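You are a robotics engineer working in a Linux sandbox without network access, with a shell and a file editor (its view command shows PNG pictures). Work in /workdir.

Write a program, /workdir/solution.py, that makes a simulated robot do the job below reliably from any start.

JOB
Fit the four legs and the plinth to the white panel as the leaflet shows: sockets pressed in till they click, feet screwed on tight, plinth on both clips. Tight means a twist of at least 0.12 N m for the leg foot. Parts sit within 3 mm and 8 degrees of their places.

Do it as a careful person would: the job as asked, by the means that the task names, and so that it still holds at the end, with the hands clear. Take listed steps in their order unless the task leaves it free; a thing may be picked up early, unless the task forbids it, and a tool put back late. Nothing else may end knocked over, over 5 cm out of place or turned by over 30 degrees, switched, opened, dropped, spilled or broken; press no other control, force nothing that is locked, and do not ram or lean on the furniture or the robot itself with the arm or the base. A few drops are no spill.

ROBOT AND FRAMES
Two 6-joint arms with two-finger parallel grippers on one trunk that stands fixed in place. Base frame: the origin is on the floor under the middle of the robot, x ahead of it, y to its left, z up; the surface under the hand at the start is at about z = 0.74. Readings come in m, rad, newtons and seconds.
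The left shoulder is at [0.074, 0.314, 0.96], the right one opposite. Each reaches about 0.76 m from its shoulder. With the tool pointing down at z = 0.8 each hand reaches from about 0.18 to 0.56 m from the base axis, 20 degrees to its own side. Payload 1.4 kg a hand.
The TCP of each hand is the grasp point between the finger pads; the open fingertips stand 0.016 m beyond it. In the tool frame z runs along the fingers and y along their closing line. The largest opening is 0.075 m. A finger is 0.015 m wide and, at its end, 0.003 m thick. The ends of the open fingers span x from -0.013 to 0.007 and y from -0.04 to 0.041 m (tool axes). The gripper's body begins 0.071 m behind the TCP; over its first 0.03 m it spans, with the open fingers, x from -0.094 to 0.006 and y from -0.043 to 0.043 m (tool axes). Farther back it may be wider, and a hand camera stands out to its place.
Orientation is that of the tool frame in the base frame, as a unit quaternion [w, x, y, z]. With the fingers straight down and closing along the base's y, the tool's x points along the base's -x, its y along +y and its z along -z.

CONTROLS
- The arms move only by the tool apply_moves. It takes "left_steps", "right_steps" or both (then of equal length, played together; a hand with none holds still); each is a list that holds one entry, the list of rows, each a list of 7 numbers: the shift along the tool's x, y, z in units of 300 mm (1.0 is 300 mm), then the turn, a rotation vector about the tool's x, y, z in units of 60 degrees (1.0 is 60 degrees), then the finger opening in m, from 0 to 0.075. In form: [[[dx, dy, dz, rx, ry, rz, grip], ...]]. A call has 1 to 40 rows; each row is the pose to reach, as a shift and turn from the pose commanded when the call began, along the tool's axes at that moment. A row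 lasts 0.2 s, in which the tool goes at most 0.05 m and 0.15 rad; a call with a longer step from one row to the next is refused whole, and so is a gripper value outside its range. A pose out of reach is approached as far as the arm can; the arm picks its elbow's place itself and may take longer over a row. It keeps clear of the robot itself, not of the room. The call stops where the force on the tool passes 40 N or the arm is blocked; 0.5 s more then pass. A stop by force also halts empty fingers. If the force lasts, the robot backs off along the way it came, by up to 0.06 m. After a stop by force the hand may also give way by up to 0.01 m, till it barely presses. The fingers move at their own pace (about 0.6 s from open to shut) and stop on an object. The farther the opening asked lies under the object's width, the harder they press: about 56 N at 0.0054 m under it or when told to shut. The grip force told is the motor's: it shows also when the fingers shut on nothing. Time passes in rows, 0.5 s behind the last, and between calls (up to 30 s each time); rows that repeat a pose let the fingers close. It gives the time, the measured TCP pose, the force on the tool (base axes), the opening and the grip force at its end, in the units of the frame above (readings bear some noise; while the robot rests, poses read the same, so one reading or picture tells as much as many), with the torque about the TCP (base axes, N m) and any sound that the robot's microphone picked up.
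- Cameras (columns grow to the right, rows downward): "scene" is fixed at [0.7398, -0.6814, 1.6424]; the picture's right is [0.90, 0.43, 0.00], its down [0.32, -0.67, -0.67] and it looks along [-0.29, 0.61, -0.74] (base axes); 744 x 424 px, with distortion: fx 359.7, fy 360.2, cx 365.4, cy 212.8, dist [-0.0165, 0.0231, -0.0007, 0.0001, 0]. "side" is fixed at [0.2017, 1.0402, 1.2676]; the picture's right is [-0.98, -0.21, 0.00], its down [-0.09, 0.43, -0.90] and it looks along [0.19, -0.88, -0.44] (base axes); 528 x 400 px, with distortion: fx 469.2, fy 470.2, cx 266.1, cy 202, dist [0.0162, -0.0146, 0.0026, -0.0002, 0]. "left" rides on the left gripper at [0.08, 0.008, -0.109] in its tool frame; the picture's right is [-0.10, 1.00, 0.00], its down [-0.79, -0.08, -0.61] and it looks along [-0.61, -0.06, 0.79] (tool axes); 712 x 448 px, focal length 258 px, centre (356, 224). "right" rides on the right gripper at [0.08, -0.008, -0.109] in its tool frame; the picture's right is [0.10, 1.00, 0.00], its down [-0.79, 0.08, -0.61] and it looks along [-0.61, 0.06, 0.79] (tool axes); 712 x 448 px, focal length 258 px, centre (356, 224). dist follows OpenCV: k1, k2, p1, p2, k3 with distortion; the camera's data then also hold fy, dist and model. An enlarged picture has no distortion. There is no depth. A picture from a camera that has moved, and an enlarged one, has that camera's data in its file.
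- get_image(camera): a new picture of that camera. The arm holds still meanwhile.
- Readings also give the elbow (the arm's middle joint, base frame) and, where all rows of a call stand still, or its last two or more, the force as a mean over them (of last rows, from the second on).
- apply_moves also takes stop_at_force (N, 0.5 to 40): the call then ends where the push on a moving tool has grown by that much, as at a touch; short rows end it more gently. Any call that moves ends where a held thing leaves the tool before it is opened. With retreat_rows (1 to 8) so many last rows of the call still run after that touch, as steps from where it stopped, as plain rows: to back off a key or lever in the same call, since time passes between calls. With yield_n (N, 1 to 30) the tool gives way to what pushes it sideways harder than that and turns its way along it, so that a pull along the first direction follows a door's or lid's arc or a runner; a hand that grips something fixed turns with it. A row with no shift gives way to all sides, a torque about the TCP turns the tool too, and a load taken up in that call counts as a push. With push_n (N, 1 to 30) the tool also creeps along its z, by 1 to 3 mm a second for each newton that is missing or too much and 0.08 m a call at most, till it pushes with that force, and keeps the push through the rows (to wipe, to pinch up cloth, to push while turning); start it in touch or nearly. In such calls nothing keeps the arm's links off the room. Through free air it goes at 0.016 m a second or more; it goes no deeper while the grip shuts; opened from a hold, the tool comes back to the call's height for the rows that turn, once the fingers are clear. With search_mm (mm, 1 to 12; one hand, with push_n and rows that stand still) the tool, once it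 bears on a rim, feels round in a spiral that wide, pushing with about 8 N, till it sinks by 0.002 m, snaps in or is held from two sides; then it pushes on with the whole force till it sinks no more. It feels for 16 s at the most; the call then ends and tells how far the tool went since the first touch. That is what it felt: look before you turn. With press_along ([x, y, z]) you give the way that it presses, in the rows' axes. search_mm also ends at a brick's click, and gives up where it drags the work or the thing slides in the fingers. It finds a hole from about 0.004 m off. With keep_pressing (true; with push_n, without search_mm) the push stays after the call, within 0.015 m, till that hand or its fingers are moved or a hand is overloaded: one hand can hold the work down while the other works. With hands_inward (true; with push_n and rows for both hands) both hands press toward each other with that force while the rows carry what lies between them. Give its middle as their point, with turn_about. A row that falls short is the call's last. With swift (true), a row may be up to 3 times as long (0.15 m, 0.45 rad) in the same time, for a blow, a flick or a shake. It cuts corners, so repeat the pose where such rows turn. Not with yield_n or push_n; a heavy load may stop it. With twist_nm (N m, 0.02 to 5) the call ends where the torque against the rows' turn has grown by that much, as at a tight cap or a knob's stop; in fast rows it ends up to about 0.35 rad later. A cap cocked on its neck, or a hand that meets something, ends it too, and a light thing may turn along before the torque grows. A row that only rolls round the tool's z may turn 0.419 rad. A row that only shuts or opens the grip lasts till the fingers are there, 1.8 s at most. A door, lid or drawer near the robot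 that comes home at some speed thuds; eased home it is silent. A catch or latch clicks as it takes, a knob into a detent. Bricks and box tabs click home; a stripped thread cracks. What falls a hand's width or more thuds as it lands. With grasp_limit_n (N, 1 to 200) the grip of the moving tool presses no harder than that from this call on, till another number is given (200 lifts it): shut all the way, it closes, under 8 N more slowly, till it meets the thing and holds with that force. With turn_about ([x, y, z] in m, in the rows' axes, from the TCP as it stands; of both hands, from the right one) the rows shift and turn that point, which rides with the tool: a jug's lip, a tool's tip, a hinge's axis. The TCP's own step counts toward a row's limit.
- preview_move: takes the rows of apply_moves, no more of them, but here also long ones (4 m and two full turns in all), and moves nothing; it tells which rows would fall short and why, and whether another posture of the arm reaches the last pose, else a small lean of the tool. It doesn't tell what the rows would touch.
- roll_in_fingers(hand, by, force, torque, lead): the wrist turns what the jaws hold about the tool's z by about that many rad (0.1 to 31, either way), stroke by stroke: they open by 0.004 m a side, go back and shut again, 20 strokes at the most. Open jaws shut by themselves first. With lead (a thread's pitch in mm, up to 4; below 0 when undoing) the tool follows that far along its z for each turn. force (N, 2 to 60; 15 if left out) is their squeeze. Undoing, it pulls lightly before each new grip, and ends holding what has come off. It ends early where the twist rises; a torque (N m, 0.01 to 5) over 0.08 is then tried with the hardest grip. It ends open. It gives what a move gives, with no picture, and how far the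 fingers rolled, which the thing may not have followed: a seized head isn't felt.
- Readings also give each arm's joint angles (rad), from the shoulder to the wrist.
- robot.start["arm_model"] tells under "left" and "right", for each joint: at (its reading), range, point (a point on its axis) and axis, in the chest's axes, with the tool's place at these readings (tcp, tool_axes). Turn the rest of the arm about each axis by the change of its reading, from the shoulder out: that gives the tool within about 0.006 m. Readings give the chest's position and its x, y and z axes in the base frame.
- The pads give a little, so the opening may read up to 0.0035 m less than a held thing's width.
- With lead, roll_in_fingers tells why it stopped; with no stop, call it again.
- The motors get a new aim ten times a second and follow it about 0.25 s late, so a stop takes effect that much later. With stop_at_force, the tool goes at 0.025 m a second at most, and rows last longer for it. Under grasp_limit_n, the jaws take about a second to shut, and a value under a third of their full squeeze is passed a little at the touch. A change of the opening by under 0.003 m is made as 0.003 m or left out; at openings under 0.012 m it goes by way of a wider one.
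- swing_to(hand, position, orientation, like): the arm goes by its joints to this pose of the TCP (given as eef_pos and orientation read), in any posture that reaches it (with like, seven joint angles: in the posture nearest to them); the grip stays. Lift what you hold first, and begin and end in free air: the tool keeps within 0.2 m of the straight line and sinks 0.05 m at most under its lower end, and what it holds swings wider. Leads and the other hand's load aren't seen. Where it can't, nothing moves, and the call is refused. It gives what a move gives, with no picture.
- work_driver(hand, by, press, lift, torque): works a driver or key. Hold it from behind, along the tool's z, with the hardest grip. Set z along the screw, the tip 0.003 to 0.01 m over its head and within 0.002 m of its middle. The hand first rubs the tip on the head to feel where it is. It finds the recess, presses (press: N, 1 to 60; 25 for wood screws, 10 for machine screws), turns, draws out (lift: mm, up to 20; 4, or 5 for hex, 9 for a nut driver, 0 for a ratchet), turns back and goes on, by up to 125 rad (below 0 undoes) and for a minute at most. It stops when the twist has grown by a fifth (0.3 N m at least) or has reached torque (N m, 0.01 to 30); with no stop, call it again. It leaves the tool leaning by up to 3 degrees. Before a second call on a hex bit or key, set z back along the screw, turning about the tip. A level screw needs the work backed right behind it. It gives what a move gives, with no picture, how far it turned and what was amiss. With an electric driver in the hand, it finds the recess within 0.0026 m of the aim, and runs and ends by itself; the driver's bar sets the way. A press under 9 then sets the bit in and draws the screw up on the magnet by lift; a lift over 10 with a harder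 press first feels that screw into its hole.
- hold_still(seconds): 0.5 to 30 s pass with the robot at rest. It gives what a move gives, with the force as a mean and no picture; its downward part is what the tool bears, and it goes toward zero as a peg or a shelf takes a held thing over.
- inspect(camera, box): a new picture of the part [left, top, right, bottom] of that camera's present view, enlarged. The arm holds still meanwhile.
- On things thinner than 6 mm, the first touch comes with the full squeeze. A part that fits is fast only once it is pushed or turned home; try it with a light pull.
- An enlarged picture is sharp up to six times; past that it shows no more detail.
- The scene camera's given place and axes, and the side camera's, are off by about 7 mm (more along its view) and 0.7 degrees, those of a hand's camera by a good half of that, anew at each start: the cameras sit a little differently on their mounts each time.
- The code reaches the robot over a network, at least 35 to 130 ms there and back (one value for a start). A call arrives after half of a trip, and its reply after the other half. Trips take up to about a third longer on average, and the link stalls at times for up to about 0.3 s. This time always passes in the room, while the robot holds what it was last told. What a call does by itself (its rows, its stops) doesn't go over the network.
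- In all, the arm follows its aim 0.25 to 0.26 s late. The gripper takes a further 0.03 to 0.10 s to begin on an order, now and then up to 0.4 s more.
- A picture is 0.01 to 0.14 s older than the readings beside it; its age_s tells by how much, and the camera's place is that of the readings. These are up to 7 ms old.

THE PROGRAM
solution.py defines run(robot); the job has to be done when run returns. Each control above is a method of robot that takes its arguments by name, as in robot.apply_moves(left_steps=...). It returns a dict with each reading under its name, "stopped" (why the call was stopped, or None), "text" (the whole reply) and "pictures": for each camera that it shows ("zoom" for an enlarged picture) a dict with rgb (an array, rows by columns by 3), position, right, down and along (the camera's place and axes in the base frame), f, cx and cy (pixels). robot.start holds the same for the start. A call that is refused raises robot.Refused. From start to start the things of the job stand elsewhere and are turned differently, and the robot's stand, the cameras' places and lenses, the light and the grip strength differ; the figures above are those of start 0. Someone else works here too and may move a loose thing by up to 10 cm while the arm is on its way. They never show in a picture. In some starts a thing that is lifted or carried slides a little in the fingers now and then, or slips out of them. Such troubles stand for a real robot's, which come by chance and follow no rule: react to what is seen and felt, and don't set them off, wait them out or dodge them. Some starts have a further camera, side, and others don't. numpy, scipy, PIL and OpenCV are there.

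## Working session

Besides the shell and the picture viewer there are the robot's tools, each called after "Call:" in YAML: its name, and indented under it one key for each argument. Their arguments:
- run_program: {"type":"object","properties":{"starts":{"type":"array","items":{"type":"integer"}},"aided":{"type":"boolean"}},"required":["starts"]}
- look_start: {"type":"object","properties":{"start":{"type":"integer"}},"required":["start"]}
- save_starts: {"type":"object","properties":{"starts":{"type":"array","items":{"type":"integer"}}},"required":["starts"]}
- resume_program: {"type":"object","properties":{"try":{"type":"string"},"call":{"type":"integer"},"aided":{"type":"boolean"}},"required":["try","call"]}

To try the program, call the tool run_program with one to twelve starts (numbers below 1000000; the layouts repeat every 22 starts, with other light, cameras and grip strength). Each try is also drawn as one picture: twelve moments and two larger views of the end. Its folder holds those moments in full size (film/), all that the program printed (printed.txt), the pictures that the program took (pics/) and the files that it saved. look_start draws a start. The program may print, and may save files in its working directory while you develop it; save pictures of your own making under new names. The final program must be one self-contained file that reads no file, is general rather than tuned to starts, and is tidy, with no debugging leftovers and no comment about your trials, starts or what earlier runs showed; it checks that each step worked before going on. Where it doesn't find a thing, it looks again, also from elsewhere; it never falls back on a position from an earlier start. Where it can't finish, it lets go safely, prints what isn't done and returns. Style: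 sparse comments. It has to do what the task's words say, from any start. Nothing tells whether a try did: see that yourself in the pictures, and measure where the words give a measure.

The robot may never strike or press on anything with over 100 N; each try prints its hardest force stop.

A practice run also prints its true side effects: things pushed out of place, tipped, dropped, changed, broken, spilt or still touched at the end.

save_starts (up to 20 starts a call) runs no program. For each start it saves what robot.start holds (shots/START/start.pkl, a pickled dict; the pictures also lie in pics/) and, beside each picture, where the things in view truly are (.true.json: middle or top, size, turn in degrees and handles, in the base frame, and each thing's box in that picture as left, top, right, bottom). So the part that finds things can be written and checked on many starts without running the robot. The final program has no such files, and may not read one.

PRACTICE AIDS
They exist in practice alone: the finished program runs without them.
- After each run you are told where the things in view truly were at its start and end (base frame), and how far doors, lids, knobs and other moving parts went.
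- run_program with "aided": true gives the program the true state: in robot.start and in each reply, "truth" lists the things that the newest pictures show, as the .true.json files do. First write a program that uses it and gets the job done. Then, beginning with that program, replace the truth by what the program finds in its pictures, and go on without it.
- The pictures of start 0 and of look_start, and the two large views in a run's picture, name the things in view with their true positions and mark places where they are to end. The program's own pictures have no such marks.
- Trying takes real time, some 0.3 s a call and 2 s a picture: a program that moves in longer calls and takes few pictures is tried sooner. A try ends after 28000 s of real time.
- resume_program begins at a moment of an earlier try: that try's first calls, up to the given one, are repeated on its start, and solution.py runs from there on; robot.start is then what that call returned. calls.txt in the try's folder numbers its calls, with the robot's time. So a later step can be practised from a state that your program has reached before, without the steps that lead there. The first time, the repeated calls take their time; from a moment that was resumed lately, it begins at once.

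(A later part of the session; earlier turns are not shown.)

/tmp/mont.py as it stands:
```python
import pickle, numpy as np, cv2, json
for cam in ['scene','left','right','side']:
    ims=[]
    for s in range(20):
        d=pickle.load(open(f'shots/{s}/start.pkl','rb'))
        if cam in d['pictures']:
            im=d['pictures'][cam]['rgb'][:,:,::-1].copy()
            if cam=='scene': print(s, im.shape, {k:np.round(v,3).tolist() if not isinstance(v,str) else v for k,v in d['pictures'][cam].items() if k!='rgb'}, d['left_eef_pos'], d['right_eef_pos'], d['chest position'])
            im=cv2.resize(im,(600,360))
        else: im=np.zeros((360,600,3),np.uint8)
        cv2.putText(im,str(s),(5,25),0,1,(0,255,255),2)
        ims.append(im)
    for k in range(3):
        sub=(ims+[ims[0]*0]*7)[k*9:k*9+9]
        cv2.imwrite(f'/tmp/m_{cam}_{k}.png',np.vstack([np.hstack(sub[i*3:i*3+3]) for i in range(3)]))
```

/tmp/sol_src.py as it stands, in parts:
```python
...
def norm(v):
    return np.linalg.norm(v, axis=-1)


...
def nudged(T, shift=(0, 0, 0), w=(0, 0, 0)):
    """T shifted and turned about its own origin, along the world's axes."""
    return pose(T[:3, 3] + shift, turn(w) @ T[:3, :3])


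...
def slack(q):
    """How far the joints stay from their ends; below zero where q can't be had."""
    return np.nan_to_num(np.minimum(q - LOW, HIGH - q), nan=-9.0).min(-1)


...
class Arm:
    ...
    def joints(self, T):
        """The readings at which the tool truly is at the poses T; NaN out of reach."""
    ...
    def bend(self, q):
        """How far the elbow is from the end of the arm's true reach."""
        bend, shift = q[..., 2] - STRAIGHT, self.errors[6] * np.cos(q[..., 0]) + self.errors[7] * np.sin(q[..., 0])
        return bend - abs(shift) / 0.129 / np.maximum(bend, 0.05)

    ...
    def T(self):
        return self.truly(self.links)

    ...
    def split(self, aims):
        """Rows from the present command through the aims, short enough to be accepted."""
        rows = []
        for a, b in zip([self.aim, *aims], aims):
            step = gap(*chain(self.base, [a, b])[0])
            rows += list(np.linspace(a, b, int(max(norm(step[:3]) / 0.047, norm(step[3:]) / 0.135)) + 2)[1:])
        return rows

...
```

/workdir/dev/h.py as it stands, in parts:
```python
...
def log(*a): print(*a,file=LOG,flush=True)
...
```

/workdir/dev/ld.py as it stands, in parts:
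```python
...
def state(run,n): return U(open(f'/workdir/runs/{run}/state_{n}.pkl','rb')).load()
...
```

```bash
cd /workdir; cat > dev/chk.py <<'E'
"""dev/chk.py 'truth line at the end' : geometry check"""
import re,sys,numpy as np
def check(t):
    it=[(m[0].strip(),np.array([float(v) for v in m[1].split(',')]),float(m[2])) for m in re.findall(r'([a-z ]+) middle \[([^\]]+)\], turned ([-\d.]+)',t)]
    g=lambda n:[(p,y) for k,p,y in it if k==n]
    (p,yaw),=g('plinth board');a=np.radians(yaw+90);fw=np.array([np.cos(a),np.sin(a),0])
    s=sorted([p for p,_ in g('leg socket')],key=lambda p:p@fw);far=(s[2]+s[3])/2;fw=far-(s[0]+s[1])/2;fw/=np.linalg.norm(fw);sd=np.cross([0,0,1],fw)
    print('plinth dx %.1f dy %.1f z %.3f yaw %.1f'%((p-far)@fw*1e3-39.3,(p-far)@sd*1e3,p[2],yaw+90-np.degrees(np.arctan2(fw[1],fw[0]))),'clips',[(round(y-yaw),p[2]) for p,y in g('plinth clip')],'feet',[p[2] for p,_ in g('leg foot')])
for l in sys.stdin:
    if l.strip(): check(l)
E
python3 dev/chk.py <<'E'
plinth clip middle [0.521, 0.11, 0.796], turned -98.0 degrees; plinth clip middle [0.49, -0.088, 0.796], turned -97.0 degrees; plinth board middle [0.538, 0.006, 0.83], turned -99.0 degrees; leg socket middle [0.483, -0.087, 0.768], turned -103.0 degrees; leg socket middle [0.356, 0.136, 0.768], turned -28.0 degrees; leg socket middle [0.514, 0.111, 0.768], turned -128.0 degrees; leg socket middle [0.324, -0.061, 0.768], turned -147.0 degrees
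plinth board middle [0.524, 0.05, 0.83], turned -99.0 degrees; leg socket middle [0.31, -0.017, 0.768], turned -103.0 degrees; leg socket middle [0.341, 0.18, 0.768], turned -93.0 degrees; leg socket middle [0.468, -0.042, 0.768], turned 110.0 degrees; leg socket middle [0.499, 0.156, 0.768], turned -100.0 degrees
plinth board middle [0.485, 0.049, 0.83], turned -97.0 degrees; leg socket middle [0.3, 0.17, 0.768], turned 168.0 degrees; leg socket middle [0.459, 0.152, 0.768], turned -107.0 degrees; leg socket middle [0.436, -0.047, 0.768], turned -149.0 degrees; leg socket middle [0.277, -0.028, 0.768], turned 8.0 degrees
E
ls runs/054_start5 | grep -v "^v[0-9]\|^state"; for s in 5 11 13; do echo "--- $s"; dev/L 054_start$s | sed -n '/fit_plinth/,$p' | grep -v "anchor\|^  \[v\|correct\|swing_to\|checkpoint" | cut -c1-150; done
```

```text
plinth dx 0.7 dy 0.4 z 0.830 yaw 0.1 clips [(1, np.float64(0.796)), (2, np.float64(0.796))] feet []
plinth dx 1.8 dy -0.7 z 0.830 yaw -0.2 clips [] feet []
plinth dx -1.6 dy 0.9 z 0.830 yaw -0.4 clips [] feet []
calls.txt
film
film.png
log.txt
pics
printed.txt
solution.py
--- 5
##### fit_plinth None t796 t719
draw -inf -> 1.91 ('left', (-95, -100), array([-0.04,  0.03,  0.  ]), array([-0.0271,  0.0148,  0.    ,  0.    ,  0.    , -0.1554]))
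sight leg 0.90 94 [ 0.4 -0.3  1.2  5.   9.6  0. ]
grasp miss [0.3 0.6 0.4 0.4 1.6 1.1] open 0.066
  width 0.0329 0.034
  drawn 1.5 [-26.7202  24.021   11.697 ] [ 1.7 -4.1 -5.7]
  drawn 2.2 [-28.0668  24.5753   9.972 ] [ 0.  -0.4 -1.3]
  drawn 2.9000000000000004 [-31.7417  27.4525   4.0049] [ 1.9 -0.5  3.6]
  drawn 3.6000000000000005 [-35.6755  30.9368   1.0393] [ 3.1 -4.2 -4.1]
route -0.0080 0.0169 10
panel 0.99 459 [ 0.7  1.4 -0.5 -0.3 -0.3 15.3]
draw -inf -> 2.03 ('left', (-95, -100), array([-0.01,  0.01,  0.  ]), array([-0.029 ,  0.0231,  0.    ,  0.    ,  0.    , -0.1766]))
sight leg 0.90 94 [ -1.   -0.5   1.  -13.  -12.3  -0. ]
grasp miss [-0.6 -0.8  0.3 -2.7  0.6  3.3] open 0.066
  width 0.0329 0.034
  drawn 1.5 [-4.6958  8.3157  5.4556] [ 1.3 -2.8 -2.4]
panel 0.99 460 [-1.1 -1.  -0.2  0.8 -1.   0.8]
draw 2.07 -> 2.47 None
measure clip 0.81 184 [  1.    0.4  -0.6   8.8   3.3 186.7] first 0.81 184
clip off 10.387974604132369
relook clip 0.64 79 [ 1.   1.  -0.9 -0.7  0.8 -3.7]
grasp miss [ 2.4  0.   1.1  2.8 -4.6  2. ] open 0.075
  width 0.0398 0.042
relook clip 0.75 86 [ 0.2  0.8 -1.6 -1.2 13.9 18.2]
measure clip 0.70 159 [ 0.9  1.3 -1.  -1.1 16.   4.6] first 0.70 159
clip off 1.3063803291960854
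measure clip 0.77 179 [-1.  -0.8 -0.3 -5.4  0.1 -7.1] first 0.77 179
clip off -1.030151626249692
plinth grasp right 6 2.27119766038263 1.706105241380235
relook plinth 1.00 88 [ 0.8 -0.   0.1 13.9 -4.2 -1.6]
grasp miss [ 0.1  1.8 -0.2 -2.2  1.6  8.5] open 0.048
  width 0.0158 0.016
weigh 5.29 [-4.8 -5.9  6.9 -0.9 -7.2  2.8] [ 1. -1. -1.  1.  1. -1.]
weigh 5.17 [-4.4 -9.5  7.6  0.1 -6.4  1.2] [ 1. -1. -1.  1.  1.  1.]
carry 0.00915957849030022
weigh 4.63 [-0.6 -3.  -0.9 -5.3 -6.9 -0.7] [ 1.  1.  1. -1.  1.  1.]
measure plinth 0.88 872 [ -1.5  -1.6   4.4   8.  -12.4  11.5] first 0.88 872
plinth off [16.6976 -2.1994 37.0873] [ 0.5908 -0.7409  0.5528]
  trimmed [ 1.6  2.  34.2] [ 0.249  -1.0473  0.0799]
  lowered [ 1.7  4.6 22.3] [-5.8  0.1 -0.3]
  trimmed [ 3.   3.4 38.6] [ 0.5104 -1.0344 -0.0651]
  lowered [-0.7  4.  23.9] [-10.5  -2.5  -0.6]
  trimmed [ 2.2  0.  37.4] [ 0.5341 -0.435  -0.0727]
  lowered [-3.1 -2.5 12.5] [-6.7 -0.6 -3.6]
measure plinth 0.76 566 [ 0.8 -1.  -0.3 -3.1  4.6 -1.3] first 0.76 566
plinth off [-2.096  -3.4023 12.1907] [-0.4567  1.9962 -0.0478]
  trimmed [1.9 1.1 4.9] [-0.2382 -0.7195  0.0484]
  lowered [2.4 2.7 0.5] [-7.  -1.6  0.6]
  stood [1.9 4.3 3. ] [-4.1 -0.7  5.3]
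measure plinth 0.82 682 [  0.2  -1.6  -1.9 -13.9  -3.2  -6. ] first 0.82 682
plinth off [2.338  2.8234 1.096 ] [ 0.413  -0.5012  0.2881]
measure clip 0.71 152 [ 1.5  0.1 -0.2 -0.8  8.7  4.5] first 0.71 152
clip off 1.5659954143601231
  head [  -3.7028 -101.311    30.6996]
measure clip 0.84 168 [ 1.1  0.4  0.1  1.   9.  63.2] first 0.82 166
clip off 2.5918790570076644
  head [-3.1366 99.4536 29.5199]
plinth grasp right 6 1.706105241380235 1.706105241380235
relook plinth 0.80 109 [-2.1 -1.6  1.5 12.7  8.2 13.7]
grasp miss [-0.5  0.4  1.5  9.6 -0.   6.4] open 0.048
  width 0.0158 0.016
measure plinth 0.73 598 [  1.1   2.    2.3 -11.4 -10.1   5. ] first 0.73 598
plinth off [ 1.808   4.1742 10.9827] [-0.0094 -1.1839  0.3425]
  trimmed [1.4 1.  4.1] [ 0.3817 -0.5941  0.2535]
  lowered [1.6 1.  2.7] [-8.4 -1.8 -0.5]
  stood [1.3 2.9 5.7] [-3.6  0.1  6.9]
measure plinth 0.80 622 [ -1.3  -1.1  -4.5 -10.6  -2.2  -0.8] first 0.80 622
plinth off [0.1539 0.167  1.2207] [ 0.4744 -0.5046  0.3827]
measure clip 0.75 161 [ 0.8  0.1 -0.2  1.1  9.3 -0.1] first 0.75 161
clip off 1.5595970153056773
  head [ -2.3629 -98.7675  30.6154]
measure clip 0.84 164 [ -0.    0.4   0.1   0.3   7.8 -11.2] first 0.84 164
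clip off 1.950605468323495
  head [ -1.9372 101.5675  29.2777]
--- 11
##### fit_plinth None t639 t583
draw -inf -> 2.37 ('left', (-95, -100), array([-0.05,  0.03,  0.  ]), array([-0.0365,  0.0133,  0.    ,  0.    ,  0.    , -0.1624]))
sight leg 0.90 147 [-1.7 -0.7  0.1 -5.5  4.2  0. ]
grasp miss [ 1.   1.2  0.3  1.6 -5.7  1.1] open 0.066
  width 0.0326 0.034
  drawn 1.5 [-38.2772  24.113    1.0856] [ 7.3 -3.8 -2.8]
  drawn 2.2 [-42.4758  26.7815   0.8946] [ 3.7 -0.9 -2.1]
  drawn 2.9000000000000004 [-42.2123  26.8835   1.3135] [-2.9  1.7  0.8]
  drawn 3.6000000000000005 [-42.6941  26.9496   1.0642] [1.6 0.1 2.5]
  drawn 4.300000000000001 [-52.4192  33.2961   0.9965] [2.2 1.  2.8]
panel 0.86 414 [-2.2  2.3  0.2 -0.5 -3.6 19.4]
draw 2.28 -> 2.68 None
measure clip 0.66 168 [ 0.9  0.1 -0.7 -6.1  7.6  3.9] first 0.66 168
clip off 0.5289119198951432
measure clip 0.70 171 [ 0.5 -0.2 -0.7  7.3  0.5  1.4] first 0.70 171
clip off -0.9779500038069129
plinth grasp right 4 2.4891730336416233 2.191721804062294
relook plinth 0.97 129 [ 1.1  3.5 -0.9 12.2 -6.3  3.9]
grasp miss [-0.2  0.7 -0.2  1.2  8.5  2.1] open 0.048
  width 0.0157 0.016
weigh 5.37 [ -3.5  -5.6   3.3  -2.5 -14.6   8.7] [ 1. -1. -1.  1.  1. -1.]
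weigh 5.64 [ -5.5  -7.8  12.1  -4.5 -16.   -0.6] [ 1. -1. -1.  1.  1.  1.]
carry 0.009312501528317176
weigh 4.51 [-1.2 -5.4 -1.8  2.6 -2.2  1.2] [ 1.  1.  1. -1.  1.  1.]
measure plinth 0.83 928 [  2.1   0.1   4.5  14.1 -21.1  10. ] first 0.83 927
plinth off [22.532   2.8134 39.1958] [ 1.3329 -1.2294  0.3452]
  trimmed [ 0.6  1.3 32.8] [ 0.4369 -0.4755  0.0835]
  lowered [-0.7 -2.  14. ] [-4.3 -1.9 -2.4]
measure plinth 0.72 584 [-0.5 -0.7 -0.9 -1.8  7.5 -7.2] first 0.71 581
plinth off [-1.0925 -2.8556 13.1537] [-0.5452  1.2416 -0.4848]
  trimmed [2.3 1.7 7.2] [ 0.4526 -0.5627  0.2007]
  lowered [ 0.7 -0.   0.7] [-10.9  -3.9  -6. ]
  stood [0.9 2.3 1.3] [1.6 0.5 1.5]
measure plinth 0.82 702 [ 0.2 -0.3 -0.   1.1 -9.4 -2.8] first 0.82 702
plinth off [1.2105 2.0188 1.2989] [ 0.5103 -0.4806  0.5367]
measure clip 0.62 138 [ 0.8 -0.1 -0.  -5.4  2.8  5.9] first 0.62 138
clip off 0.8648735379942162
  head [  -3.6914 -101.2287   31.0565]
measure clip 0.75 152 [-0.1  0.6 -0.2  9.4 -4.  69.3] first 0.75 152
clip off 2.9955125678563164
  head [ -2.8855 100.5739  29.2353]
plinth grasp right 4 2.191721804062294 2.191721804062294
relook plinth 0.94 120 [-5.7  1.8 -4.3  6.7 38.1 -1. ]
grasp miss [-0.6 -0.  -0.8  2.1 -0.5 -1.6] open 0.048
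  width 0.0157 0.016
  #670 t834 apply_moves  stopped in row 2 (right hand): the held thing left the tool; the commanded pose is now the measured one
!!!!! a part slipped out of the fingers
panel 1.00 315 [-0.3 -0.8  0.2 -4.7 -1.  -2.1]
leaflet 0.91642267
stock [('foot', 0.8, [0.33, -0.299, 0.762], 1), ('foot', 0.75, [0.333, -0.165, 0.763], 1), ('foot', 0.79, [0.678, -0.126, 0.763], 2), ('foot', 0.73, [
##### fit_plinth None t880 t916
plinth grasp right 4 2.192130742001258 2.192130742001258
relook plinth 0.89 80 [ 0.2 -0.2 -0.9 -2.1  1.4  2.6]
grasp miss [-1.9 -1.  -0.3 -5.4  8.   3.9] open 0.048
  width 0.0157 0.016
measure plinth 0.75 641 [  0.8   4.3   5.2  27.4 -18.3   5.6] first 0.75 641
plinth off [ 2.1911  4.1676 13.5861] [ 2.1398 -1.5528  0.048 ]
  trimmed [1.1 0.6 4.4] [-0.0163 -0.3499 -0.0917]
  lowered [0.1 1.7 0.4] [-7.7 -3.5 -2.4]
  stood [-0.3  4.3  1.9] [0.2 0.2 3.8]
measure plinth 0.76 660 [  1.4  -2.9  -0.1  -9.7 -21.2  -6.1] first 0.75 655
plinth off [1.6195 1.6473 1.8076] [ 0.6262 -0.5063 -0.1547]
measure clip 0.63 141 [ 0.9  0.1 -0.2 -4.   3.   4.5] first 0.63 141
clip off 1.1207227475260246
  head [  -2.7815 -100.3833   30.5881]
measure clip 0.71 143 [  1.   -0.2   0.    8.7  -0.4 -37.3] first 0.71 143
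clip off 0.8566741102869332
  head [-3.1777 99.1613 28.6463]
plinth grasp right 4 2.192130742001258 2.192130742001258
relook plinth 0.72 68 [ 0.7  0.9 -2.3  5.   2.8 -1.4]
grasp miss [-1.8 -0.4 -0.3 -5.6 11.4  1.9] open 0.048
  width 0.0157 0.016
measure plinth 0.67 559 [  0.4   2.5   3.2   3.3 -17.8   8.1] first 0.67 559
plinth off [1.2927 3.26   8.5091] [ 0.3748 -1.46    0.5155]
  trimmed [1.2 1.5 5.6] [ 0.2809 -0.2647  0.0854]
  lowered [0.4 2.1 0.9] [-3.4 -2.3 -2.8]
  stood [0.1 5.3 2.7] [8.5 3.7 5.5]
measure plinth 0.76 664 [ 1.  -2.6 -1.1 -6.1 -8.5 -6.3] first 0.76 664
plinth off [1.5553 2.0674 1.6033] [ 0.6017 -0.496   0.2786]
measure clip 0.63 140 [  1.   -0.2  -0.1  -4.3   3.3 -12.5] first 0.63 140
clip off 0.40614809149954206
  head [  -3.4094 -101.5111   30.8296]
measure clip 0.73 149 [ 0.9  0.1 -0.1  7.3 -1.4 -5.3] first 0.73 149
clip off 0.5540910383998329
  head [-2.5371 98.8601 28.8409]
plinth grasp right 4 2.192130742001258 2.192130742001258
relook plinth 0.85 82 [ 1.1  0.  -3.5 -6.5 10.8 -1.4]
grasp miss [-1.9 -2.1 -1.  -4.2 11.5  2.7] open 0.048
  width 0.0157 0.016
measure plinth 0.74 633 [  1.1   5.    6.7  19.9 -14.9   6.9] first 0.74 631
plinth off [ 0.8148  6.2128 14.4117] [ 1.7856 -0.7192  0.1797]
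  trimmed [0.6 0.4 2.8] [-0.0409 -0.3115  0.0297]
  lowered [2.2 2.5 1.1] [-6.6 -3.  -1.8]
  stood [2.4 5.7 2.2] [3.3 0.2 5.2]
measure plinth 0.75 642 [-0.2 -2.1 -0.5 -3.6 -4.7 -5.7] first 0.75 642
plinth off [2.5415 1.8339 1.7352] [ 0.5756 -0.4994  0.0537]
measure clip 0.65 142 [ 1.1 -0.2 -0.1 -7.1  5.4 -9.1] first 0.65 142
clip off -0.11605200733372531
  head [  -3.8987 -101.5889   30.5923]
measure clip 0.75 157 [ 1.  -0.1 -0.   5.   1.2 -8.3] first 0.75 156
clip off 0.07785692811774758
  head [-3.8346 98.5525 28.697 ]
plinth grasp right 4 2.192130742001258 2.192130742001258
relook plinth 0.88 84 [ 0.8  0.6 -3.  -3.4  7.9  0. ]
grasp miss [-1.7 -2.  -2.  -7.9  9.  -0.9] open 0.048
  width 0.0157 0.016
measure plinth 0.77 631 [  0.8   4.1   4.9  16.1 -15.2   8. ] first 0.76 630
plinth off [ 0.9571  5.2295 11.8699] [ 1.3707 -1.1148  0.537 ]
  trimmed [2.  1.  5.6] [ 0.322  -0.1621 -0.0357]
  lowered [2.3 1.6 0.3] [-3.8 -1.9 -2.4]
  stood [1.7 4.2 2.1] [1.3 0.3 3.5]
measure plinth 0.74 641 [  0.1  -1.9  -0.6  -8.4 -10.8  -4.7] first 0.74 635
plinth off [ 2.103  -0.4704  1.5089] [ 0.5658 -0.5188  0.0738]
measure clip 0.63 141 [ 0.9 -0.5  0.  -6.4  5.  -8.1] first 0.63 141
clip off -0.581269410216438
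  head [ -3.6143 -99.8697  30.8989]
measure clip 0.71 143 [ 1.  -0.1  0.   5.1 -1.1  0.5] first 0.71 143
clip off 0.10562959119651508
  head [ -3.3035 100.9117  29.0421]
--- 13
##### fit_plinth None t675 t625
draw 2.05 -> 2.52 ('left', (-95, -100), array([-0.04,  0.02,  0.  ]), array([-0.0276,  0.0078,  0.    ,  0.    ,  0.    , -0.1229]))
sight leg 0.94 150 [-1.2 -1.4  1.  -0.4  2.7  0. ]
grasp miss [ 0.5  0.8 -0.2  8.1 -4.3 -3.6] open 0.066
  width 0.0328 0.034
  drawn 1.5 [-28.5523  16.2394   1.168 ] [ 5.9 -2.3 -2.2]
  drawn 2.2 [-29.1064  16.624    0.2727] [-1.6  2.6  1.5]
  drawn 2.9000000000000004 [-29.3109  16.7137   0.4296] [-2.7  2.7  1.9]
  drawn 3.6000000000000005 [-39.5134  22.5047   0.3452] [-0.3  3.   1.9]
panel 0.89 401 [-1.2 -0.  -0.2 -0.1 -1.1 10.7]
draw 2.66 -> 3.06 None
measure clip 0.71 147 [ 0.7  0.3 -0.8 -2.4 -4.5  1.9] first 0.71 147
clip off -0.38732556953555486
measure clip 0.82 193 [-0.9 -0.1 -0.8  8.9  5.   2.8] first 0.82 193
clip off -0.27980582565875256
plinth grasp right 3 2.40532504200209 2.296127575791589
relook plinth 0.98 89 [ 1.4  0.2 -0.2  0.8 -6.6  2.5]
grasp miss [-0.4  1.2 -1.   6.2  1.4  2.4] open 0.048
  width 0.016 0.016
weigh 5.52 [ -3.8  -8.1  19.  -14.4 -18.7   3.5] [ 1. -1. -1.  1.  1. -1.]
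weigh 4.99 [ 1.5 -3.4  7.3 -4.8 -5.8  5.3] [-1. -1. -1.  1.  1. -1.]
carry 0.009898467900061566
weigh 5.48 [ -1.   -9.9 -10.8   9.4  -4.9   2.9] [ 1. -1.  1. -1. -1. -1.]
measure plinth 0.86 892 [  0.3  -2.3   6.    4.4 -13.1   6.6] first 0.86 892
plinth off [18.373  -0.9169 40.7642] [ 0.2815 -0.6554  0.3491]
  trimmed [ 1.6  1.8 35.7] [ 0.4325 -0.5475  0.0148]
  lowered [-1.9 -4.5 15. ] [-4.3 -2.2 -4.9]
measure plinth 0.80 595 [ 0.9 -0.4 -1.1 -3.3 10.5 -9.7] first 0.80 595
plinth off [-0.9584 -4.7097 13.8853] [-1.3274  1.6673 -0.6073]
  trimmed [1.  0.2 2.1] [-0.0703 -0.6614 -0.0152]
  lowered [ 1.1  0.5 -0.2] [-6.3 -3.2 -3.4]
  stood [1.  2.8 1.9] [1.7 0.4 3.8]
measure plinth 0.87 715 [ 0.2 -1.2 -1.   1.7  5.6 -2.1] first 0.87 715
plinth off [1.3212 1.547  0.8777] [ 0.3781 -0.3034  0.2055]
measure clip 0.77 134 [ 0.6  0.1 -0.3 -3.3 -3.  15.4] first 0.77 134
clip off 0.4923335536263178
  head [  -3.5522 -100.858    31.1162]
measure clip 0.90 179 [-0.7  0.6  0.1  9.3 -0.9 14.4] first 0.90 179
clip off 0.5438690388774279
  head [-4.1997 99.5007 30.0482]
plinth grasp right 3 2.296127575791589 2.296127575791589
relook plinth 0.96 92 [ 0.1  0.2 -2.7 -7.2  4.   4.2]
grasp miss [ 1.2  1.9  1.   4.9 -0.5 -2.1] open 0.048
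  width 0.016 0.016
  #678 t873 apply_moves  stopped in row 2 (right hand): the held thing left the tool; the commanded pose is now the measured one
!!!!! a part slipped out of the fingers
panel 1.00 325 [ 0.3 -0.8  0.6 -1.4  1.   0.2]
leaflet 0.9069692
stock [('foot', 0.83, [0.292, -0.251, 0.763], 1), ('foot', 0.81, [0.306, -0.147, 0.763], 0), ('foot', 0.8, [0.556, -0.154, 0.763], 1), ('foot', 0.69, 
##### fit_plinth None t923 t961
plinth grasp right 3 2.295361252650585 2.295361252650585
relook plinth 0.96 89 [ 0.7  1.1 -1.4  1.4  2.3 -0. ]
grasp miss [-0.7 -0.9  1.1 -4.2  8.4 -5.5] open 0.048
  width 0.016 0.016
measure plinth 0.73 594 [ 0.4 -1.5  2.8  3.4 -7.4  0.8] first 0.73 594
plinth off [ 2.562   0.4492 10.6195] [ 0.7651 -1.2986  0.3007]
  trimmed [1.6 1.4 6.8] [ 0.5696 -0.436   0.2177]
  lowered [1.  1.9 1.1] [-2.6 -1.2 -1.2]
  stood [0.8 4.3 3.1] [6.3 2.1 7.8]
measure plinth 0.80 664 [-0.  -2.1 -1.8 -9.3 -7.4 -3.1] first 0.80 664
plinth off [1.0519 2.2156 1.3712] [ 0.4503 -0.4161  0.4271]
measure clip 0.76 131 [ 1.   0.6 -0.1 -4.9  4.1 -1.3] first 0.75 130
clip off 0.4175313358566974
  head [  -3.2897 -101.0157   30.7456]
measure clip 0.88 181 [ 0.4  0.8  0.3  8.1  0.8 10.9] first 0.88 181
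clip off 1.1689985698493899
  head [-2.4036 99.5378 29.5692]
plinth grasp right 3 2.295361252650585 2.295361252650585
relook plinth 0.96 92 [-0.4  0.4 -2.3 -5.4 12.4  3.3]
grasp miss [-0.7 -0.9  1.9 -2.5  1.3  0.1] open 0.048
  width 0.016 0.016
measure plinth 0.68 555 [ 0.7  1.1  2.1 11.2 -7.9  3.3] first 0.68 555
plinth off [ 2.1776  2.2821 11.0518] [ 1.2522 -1.0945  0.1006]
  trimmed [1.8 1.5 6.4] [ 0.3882 -0.1673 -0.0386]
  lowered [-0.9  0.4  1. ] [-5. -3. -2.]
  stood [-1.3  2.5  2.4] [-7.5 -3.4  2.3]
measure plinth 0.90 709 [  0.6  -0.6  -1.3  -4.5 -17.1  -4.4] first 0.90 709
plinth off [-0.6516  0.848   1.1108] [ 0.4911 -0.2299  0.0393]
measure clip 0.78 137 [-0.3  1.  -0.5 -2.5  5.2 -5.3] first 0.78 137
clip off 0.11666678380534908
  head [ -2.2759 -99.5482  30.5902]
measure clip 0.87 174 [-0.8  0.8  0.1  8.2  0.6 -8.8] first 0.87 174
clip off 0.6625201191807526
  head [ -2.6846 100.5002  29.5914]
```

```bash
cd /workdir; sed -i 's/cv2.resize(\(.*\))/cv2.resize(\1)/' dev/mont.py; cat dev/mont.py; ls runs/054_start11/*fault.jpg runs/054_start13/*fault.jpg runs/054_start5/*fault.jpg; python3 - <<'E'
import cv2,glob,numpy as np
fs=[sorted(glob.glob(f'/workdir/runs/054_start{s}/*fault.jpg'))[-1] for s in (11,13)]
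cv2.imwrite('/tmp/a.png',np.vstack([cv2.imread(f) for f in fs]))
E
grep -n -B8 -A3 "left the tool" runs/054_start13/log.txt | cut -c1-200; sed -n 672,684p runs/054_start13/calls.txt
```

```text
import sys,cv2,numpy as np
# usage: mont.py cols width [flip] files...
cols=int(sys.argv[1]);w=int(sys.argv[2]);fs=sys.argv[3:];flip=False
if fs[0]=='flip': flip=True;fs=fs[1:]
ims=[]
for f in fs:
    a=cv2.imread(f)
    if flip:a=a[::-1,::-1]
    a=cv2.resize(a,(w,int(w*448/712)),interpolation=cv2.INTER_AREA if a.shape[1]>w else cv2.INTER_CUBIC).copy()
    cv2.putText(a,f.split('/')[-1][:-4],(3,14),0,.45,(0,255,255),1);ims.append(a)
while len(ims)%cols: ims.append(ims[0]*0)
cv2.imwrite('/tmp/a.png',np.vstack([np.hstack(ims[i:i+cols]) for i in range(0,len(ims),cols)]))
runs/054_start11/v058_fault.jpg
runs/054_start11/v088_fault.jpg
runs/054_start13/v092_fault.jpg
runs/054_start5/v006_fault.jpg
580-relook plinth 0.96 92 [ 0.1  0.2 -2.7 -7.2  4.   4.2]
581-  [v091]
582-  correct [-0.4 -0.2 -2.5 -3.9  6.9 -4.6] [ 0.5  4.9 -0.6  0.9 -2.3 -5.3]
583-  correct [-0.8 -1.7 -4.9 -9.3 11.4 -5.1] [-0.9  8.4 -0.1  4.9 -3.7 -3.1]
584-  correct [-1.2 -1.9 -1.  -4.9  0.5  2.1] [-0.9 -5.  10.7 -0.  -2.1  5.3]
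585-grasp miss [ 1.2  1.9  1.   4.9 -0.5 -2.1] open 0.048
586-  width 0.016 0.016
587-  correct [  0.3  -0.2  10.1  10.7 -14.1   2.3] [ -1.7 -21.9   4.3   1.3   3.4   2.8]
588:  #678 t873 apply_moves  stopped in row 2 (right hand): the held thing left the tool; the commanded pose is now the measured one
589-!!!!! a part slipped out of the fingers
590-== checkpoint 681 fault
591-  #683 t875 swing_to {'hand': 'right', 'like': [0.534, 0.735, 0.0, 1.11, 0.738, 0.984, -0.791]} 
672 865.3 s inspect
673 866.5 s apply_moves
674 867.9 s apply_moves
675 868.9 s apply_moves
676 870.1 s apply_moves
677 871.5 s apply_moves
678 873.2 s apply_moves
679 873.2 s get_image
680 873.3 s get_image
681 873.4 s get_image
682 874.4 s apply_moves
683 875.2 s swing_to
684 876.4 s apply_moves
```

View /tmp/a.png

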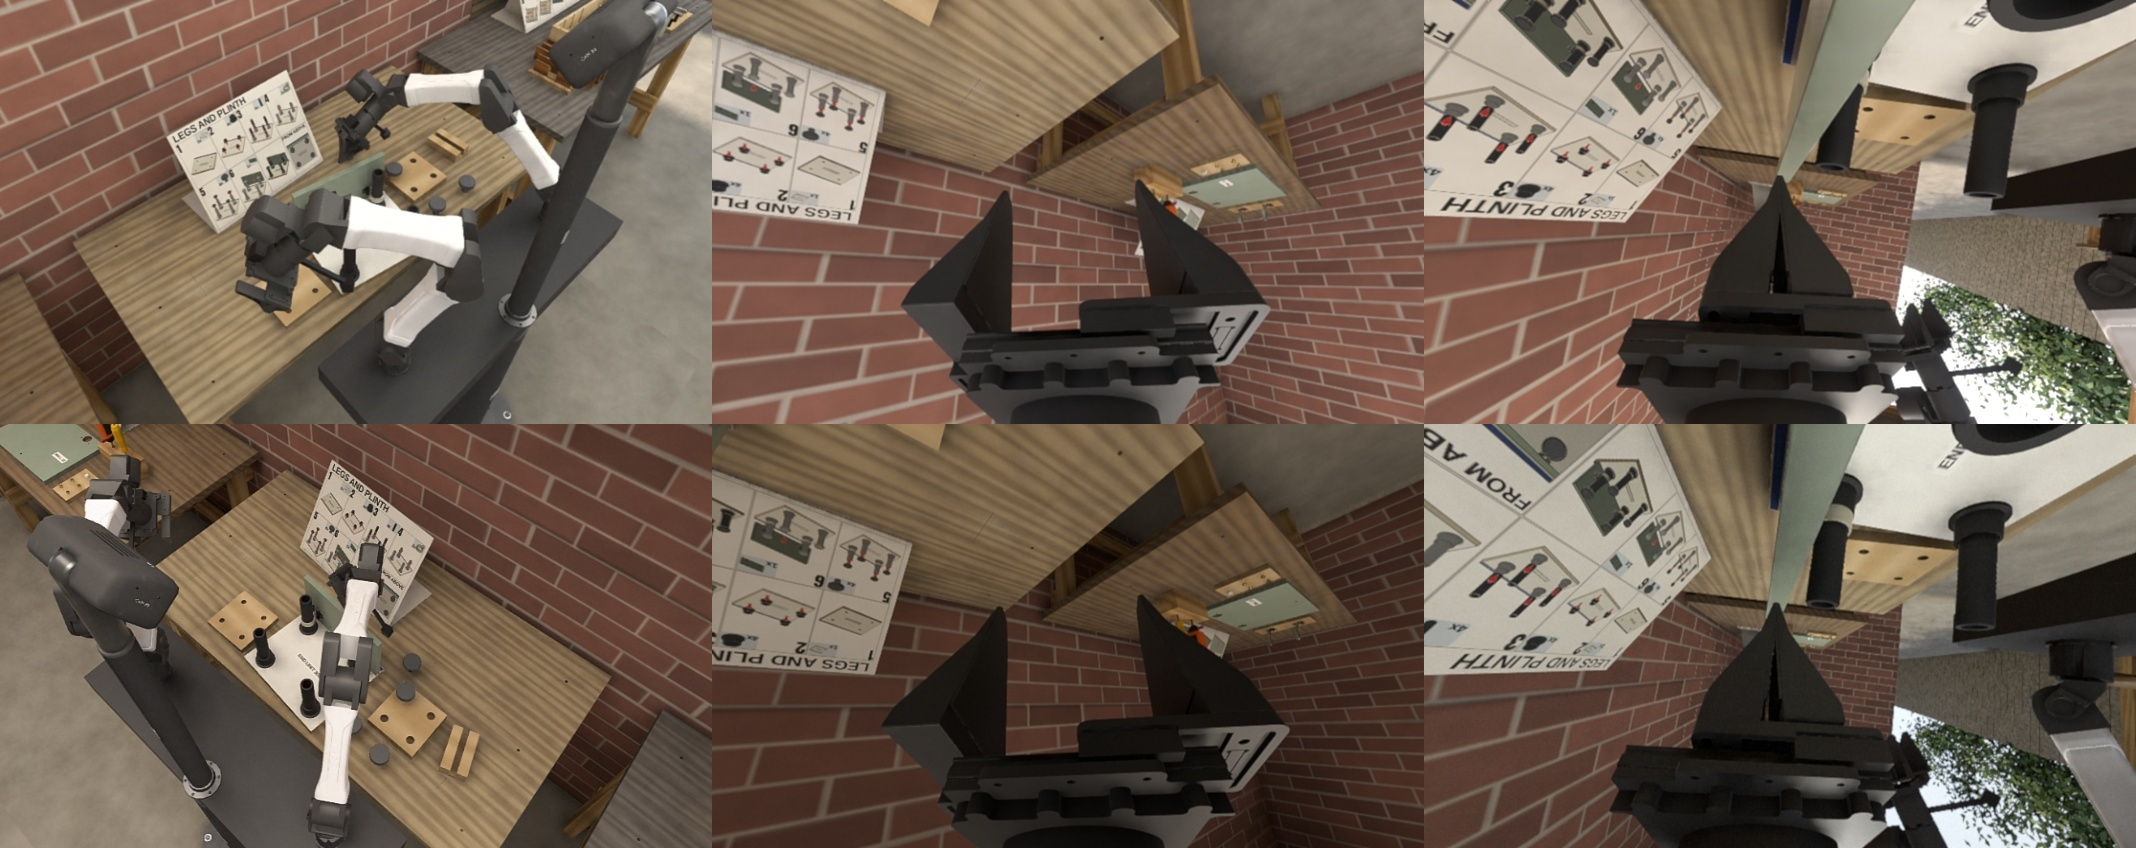

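```bash
cd /workdir; python3 - <<'E'
import re,glob,numpy as np
for f in sorted(glob.glob('runs/04[5-9]_*/log.txt')+glob.glob('runs/05[0-9]_*/log.txt')):
    n=0;k=0;out=[];kind='';t=''
    for l in open(f):
        if l.startswith('#####'): t=l.split()[-1]
        if l.startswith('plan '): kind=l.split()[1]
        if l.startswith('  width'): k=0;n+=1
        m=re.match(r'hold \S+ \S+ \[(.*)\]',l)
        if m:
            k+=1;v=np.array(m[1].split(),float)
            if v[2]<-4.5 or np.linalg.norm(v[:3])>7: out.append(f'g{n}/{k} {kind} {v[:3]}')
        if 'left the tool' in l: out.append(f'g{n} OUT')
    if n>5: print(f[5:-8],n,'|',' ; '.join(out))
E
```

```text
052_start11 44 | g19/2 foot [ 8.3 10.8  7.8]
052_start5 35 | g19/1 foot [ 3.4 -2.1 -7.8]
052_start7 30 | 
054_start11 18 | g14 OUT
054_start13 16 | g14 OUT
054_start5 18 | 
```

```bash
cd /workdir; dev/L 054_start5 | sed -n '1,75p' | grep -v "^  \[v\|swing_to" | cut -c1-150; echo ------; dev/L 054_start11 | grep -B38 -A22 "out of reach" | grep -v "^  \[v\|swing_to\|anchor" | cut -c1-150
```

```text
leaflet 0.91785574
stock [('tube', 0.86, [0.605, 0.477, 0.8], 1), ('tube', 0.85, [0.695, 0.379, 0.8], 1), ('tube', 0.91, [0.381, 0.408, 0.802], 0), ('tube', 0.87, [0.465
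== checkpoint 119 stock
##### fit_socket (65, -100) t69 t129
plan socket value 3.39 right [0.3072 0.2594 0.7614] lean 0 tilt 35 None
relook socket 0.84 189 [ 2.9  0.5 -0.7 -0.9 -3.2 -0. ]
  correct [ 2.9  0.8  0.8  7.6 -1.5 -6.1] [-4.1  2.  -4.4 -5.   0.4 -2.7]
  correct [ 0.3  0.2 -3.5  6.5  2.6  0.1] [ -1.6  -0.2  16.6 -21.    5.2  -1.6]
grasp miss [-0.3 -0.2  3.5 -6.5 -2.6 -0.1] open 0.075
  width 0.0417 0.043000000000000003
hold 0.77/148 0.79/153 [ 0.5 -1.5 -3.4  4.4  5.9 -7.5]
hold 0.69/128 0.70/129 [-0.1  0.2 -0.1 -0.1  1.7  0.1]
seat panel 0.99 234 [-0.6 -1.5 -0.4  2.1  1.1  0.8]
seat panel 0.99 209 [ 0.5 -0.9 -0.2 -0.5  0.  -1.9]
  poke [-2.4  0.7  0.7]
  drag [-0.6  1.1 -0.9] [1.2 0.7 7. ]
  drag [-0.2  0.8 -1.3] [1.2 0.  7.2]
  drag [-0.2  1.2 -1.4] [ 0.3 -0.9  7. ]
  drag [ 0.   1.2 -1.4] [ 0.2 -0.2  6.9]
  drag [ 0.4  1.2 -1.6] [ 3.  -0.6  6.5]
  drag [ 0.6  1.5 -1.5] [3.9 1.4 7.5]
  drag [ 0.7  1.4 -1.6] [3.  0.6 8.4]
  drag [ 3.8  1.3 -3.9] [-1.  -1.3  7.8]
  press 4 [1.9 0.9 6.1] [-5.4 -2.1  3.2]
  press 9 [0.4 0.3 4.3] [ 0.9 -0.7  7.9]
  press 14 [-1.1 -0.8  2.7] [-0.6 -0.5 14.6]
  #155 t191 apply_moves  stopped in row 3 (right hand): the arm was blocked; the commanded pose is now the measured one
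------
  width 0.041 0.042
hold 0.55/51 0.55/51 [ 0.3  0.  -1.3  0.3  4.3 -1.6]
hold 0.62/69 0.68/82 [  0.   -0.3  -0.6  -8.5  -2.9 -14. ]
seat tube 0.79 117 [-1.6  1.8 -1.2  3.4  4.6  0. ]
seat tube 0.75 103 [ 0.  -1.   1.1 -2.5 -2.2  0. ]
  poke [-3.  -0.1 -1. ]
  drag [ 1.  -1.4 -2.2] [10.6 -9.7  4.9]
  drag [ 8.7 -0.8 -6.7] [10.2 -6.7  2.1]
  sink [  5.4  -1.  -18.2] [ 7.1 -6.6  1.1]
  slid [-0.4  0.6  2.3] [0.9 0.2 3.4]
  press [-1.9  1.3 -3. ] [0.9 0.7 1.7]
relook clip 0.68 74 [ 0.1  2.4 -1.3  0.8  1.9 -1.6]
measure clip 0.64 160 [ 0.5  0.1 -0.8 -9.4  8.3  6.9] first 0.64 160
clip off 0.3072737853852894
== checkpoint 393 fit_clip
##### fit_clip (65, 100) t473 t481
plan clip value 2.74 left [0.627  0.5358 0.7468] lean 2 tilt 35 None
relook clip 0.88 118 [  2.8  -1.2  -1.4 -43.8  -6.2   5.9]
  correct [-0.9 -0.2 -2.1 -3.9  2.8  3.5] [ 0.9  1.4  5.2 -3.8 -0.8  3.5]
  correct [ 0.3 -0.6 -0.5 -3.5  0.1  0.8] [-0.4  3.9 -5.6  2.3 -2.3  2.7]
grasp miss [-0.3  0.6  0.5  3.5 -0.1 -0.8] open 0.074
  width 0.041 0.042
!!!!! a pose is out of reach
== checkpoint 405 fault
hold 0.63/71 0.64/72 [ 0.7  0.3  0.6 -4.2 -4.7 -1.8]
set down [-2.5103 -1.3703 -0.8324]
```

```bash
cd /workdir; dev/L 054_start5 | sed -n '/blocked/,+42p' | grep -v "^  \[v\|swing_to" | cut -c1-150; grep -h "press\|heard" runs/054_start1[13]/log.txt | head -42 | cut -c1-110; cd dev; cat > /tmp/t.py <<'E'
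exec(open('ld.py').read())
B,_=state('054_start11',405);a=B.arms[0]
print(a.errors,a.q,a.bend(a.q),a.T[:3,3]);
for up in (0,0.01,0.02,0.035): q=a.joints(nudged(a.T,up*Z));print(up,q,slack(q),a.bend(q))
B,_=state('054_start5',158) if os.path.exists('../runs/054_start5/state_158.pkl') else state('054_start5',159);a=B.arms[1];print(a.errors,a.q,a.bend(a.q))
E
python3 /tmp/t.py
```

```text
  #155 t191 apply_moves  stopped in row 3 (right hand): the arm was blocked; the commanded pose is now the measured one
  press 18 [2.9 1.7 2.8] [ 2.8  0.3 -0.1]
!!!!! the socket didn't click
== checkpoint 158 fault
panel 0.94 988 [-0.1  1.7 -0.2  1.1  2.4 -0.9]
leaflet 0.92250234
stock [('tube', 0.88, [0.695, 0.379, 0.801], 1), ('tube', 0.9, [0.604, 0.477, 0.8], 1), ('tube', 0.82, [0.38, 0.409, 0.803], 0), ('tube', 0.9, [0.465,
== checkpoint 230 stock
##### fit_socket (65, -100) t240 t277
relook socket 0.70 152 [ 0.2 -1.2  2.2  2.   3.  -0. ]
  correct [-0.3 -1.2 -1.8 -2.2  0.3 -1.5] [-1.3 -0.3  8.  -6.5 -1.9  0.5]
  correct [-0.4 -1.7 -2.6 -4.6  4.2 -2.8] [-1.8  5.   0.   0.6 -2.9 -0.1]
grasp miss [ 0.4  1.7  2.6  4.6 -4.2  2.8] open 0.075
  width 0.0409 0.043000000000000003
  press 4 [-0.6 -1.2  4.9] [-7.8 -4.4  6. ]
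  press 9 [-2.5 -1.9  4. ] [ 1.9 -0.9 10. ]
  press 14 [-3.3 -2.4  4.3] [-6.9 -4.8 15.2]
  press 4 [-1.  -0.8  3.9] [-9.9  9.4  5.7]
  press 9 [-1.7 -0.3  1.7] [ 1.1 -1.2 11.2]
  press 14 [-3.1  0.9 -2.1] [-6.9  3.9 15.9]
  #145 t169 apply_moves  heard: snap
  press 18 [-4.2  0.7 -6.8] [-2.7  1.6 19.7]
  press 4 [-0.  -0.2  2.9] [-11.3   3.2   3.1]
  press 9 [-0.2 -0.2  0.9] [ 3.2 -1.7 11.8]
  press 14 [-0.3 -0.5 -1.5] [ 1.9 -1.4 16.7]
  #172 t200 apply_moves  heard: snap
  press 18 [-0.7 -0.3 -5.4] [ 2.7 -1.6 20.1]
  press 4 [ 0.4 -0.2  4.6] [-5.   6.7  3.5]
  press 9 [0.5 0.3 1.7] [-2.6  3.9 10.7]
  press 14 [ 0.4 -0.1  0.2] [ 0.5  0.1 15.2]
  #200 t235 apply_moves  heard: snap
  press 18 [-0.1  0.4 -4.2] [ 0.1  0.6 18.4]
  press 4 [-0.7  0.1  4.8] [-5.5  3.5  5. ]
  press 9 [0.6 0.1 2.1] [-0.5  1.3 10.1]
  press 14 [ 1.1 -0.1  0.2] [ 1.8 -1.2 16.4]
  press 18 [ 1.3  0.2 -1. ] [ 1.3 -0.2 20.3]
  #228 t268 apply_moves  heard: snap
  press 21 [ 1.   0.4 -4.9] [ 2.5 -0.8 21.6]
  press [-0.5  0.5 -0.6] [ 3.1 -2.8  7.8]
  press [ 0.8 -0.4 -0.3] [ 2.8 -1.5  8.5]
  press [ 0.2 -0.4  0.3] [-0.1 -0.3  8.3]
  press [-0.9 -0.4 -0.2] [-0.5  1.   8.9]
  press [-1.9  1.3 -3. ] [0.9 0.7 1.7]
  press [-0.2 -0.  -2.1] [-4.4  1.8  2.1]
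  press 4 [-1.2 -0.1  1.3] [-7.6  6.7  3.9]
  press 9 [-1.5 -0.3 -0.7] [-5.9  4.7 10.6]
  #143 t179 apply_moves  heard: snap
  press 14 [-2.2  0.5 -5.8] [-0.5  0.2 14.4]
  press 4 [-0.5 -0.1  4.7] [-9.6  2.6  3.9]
  press 9 [-0.1 -0.3  1.9] [ 2.1 -1.1 10.6]
  press 14 [ 0.1 -0.3 -0.6] [-0.1  0.  15.7]
  press 18 [-0.3 -0.2 -4.2] [-3.4  0.8 19.1]
  #177 t220 apply_moves  heard: snap
  press 21 [-0.1 -0.2 -6.7] [-2.4  0.8 23.6]
  press 4 [-0.3 -0.7  5.2] [-3.7  4.7  4. ]
  press 9 [-0.1 -1.3  2.2] [-0.3  1.1 10.3]
  press 14 [-0.3 -1.4 -0.1] [ 1.2 -2.6 15.4]
  #206 t260 apply_moves  heard: snap
  press 18 [-0.3 -1.6 -4.5] [-0.2 -0.6 19.6]
[-0.0006  0.0098  0.0081  0.0131 -0.0329  0.0515  0.0071  0.0085 -0.0001 -0.003  -0.0041  0.0034 -0.0018 -0.0034  0.0024 -0.0003 -0.0005] [ 0.4637  1.3211 -0.9438 -0.8568 -0.377  -0.7572] 0.18280213288785213 [0.6176 0.5372 0.7569]
0 [ 0.4658  1.3199 -0.9432 -0.8571 -0.3778 -0.7578] 0.22676310981806558 0.18347417902869123
0.01 [ 0.4656  1.3079 -0.9594 -0.8291 -0.3777 -0.7576] 0.21064644548748723 0.15852803555961129
0.02 [ 0.4654  1.3001 -0.9839 -0.7968 -0.3776 -0.7574] 0.18610031535275873 0.11894417064149759
0.035 [nan nan nan nan nan nan] -9.0 nan
[ 0.011   0.0027 -0.0016 -0.1211 -0.0422 -0.0053 -0.0274  0.0027  0.0037  0.0052  0.0018 -0.0019  0.0018 -0.001   0.002   0.0006 -0.0018] [ 0.3747  0.8197 -0.0067 -1.3176  0.0225 -0.0101] 1.1807514098790195
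```

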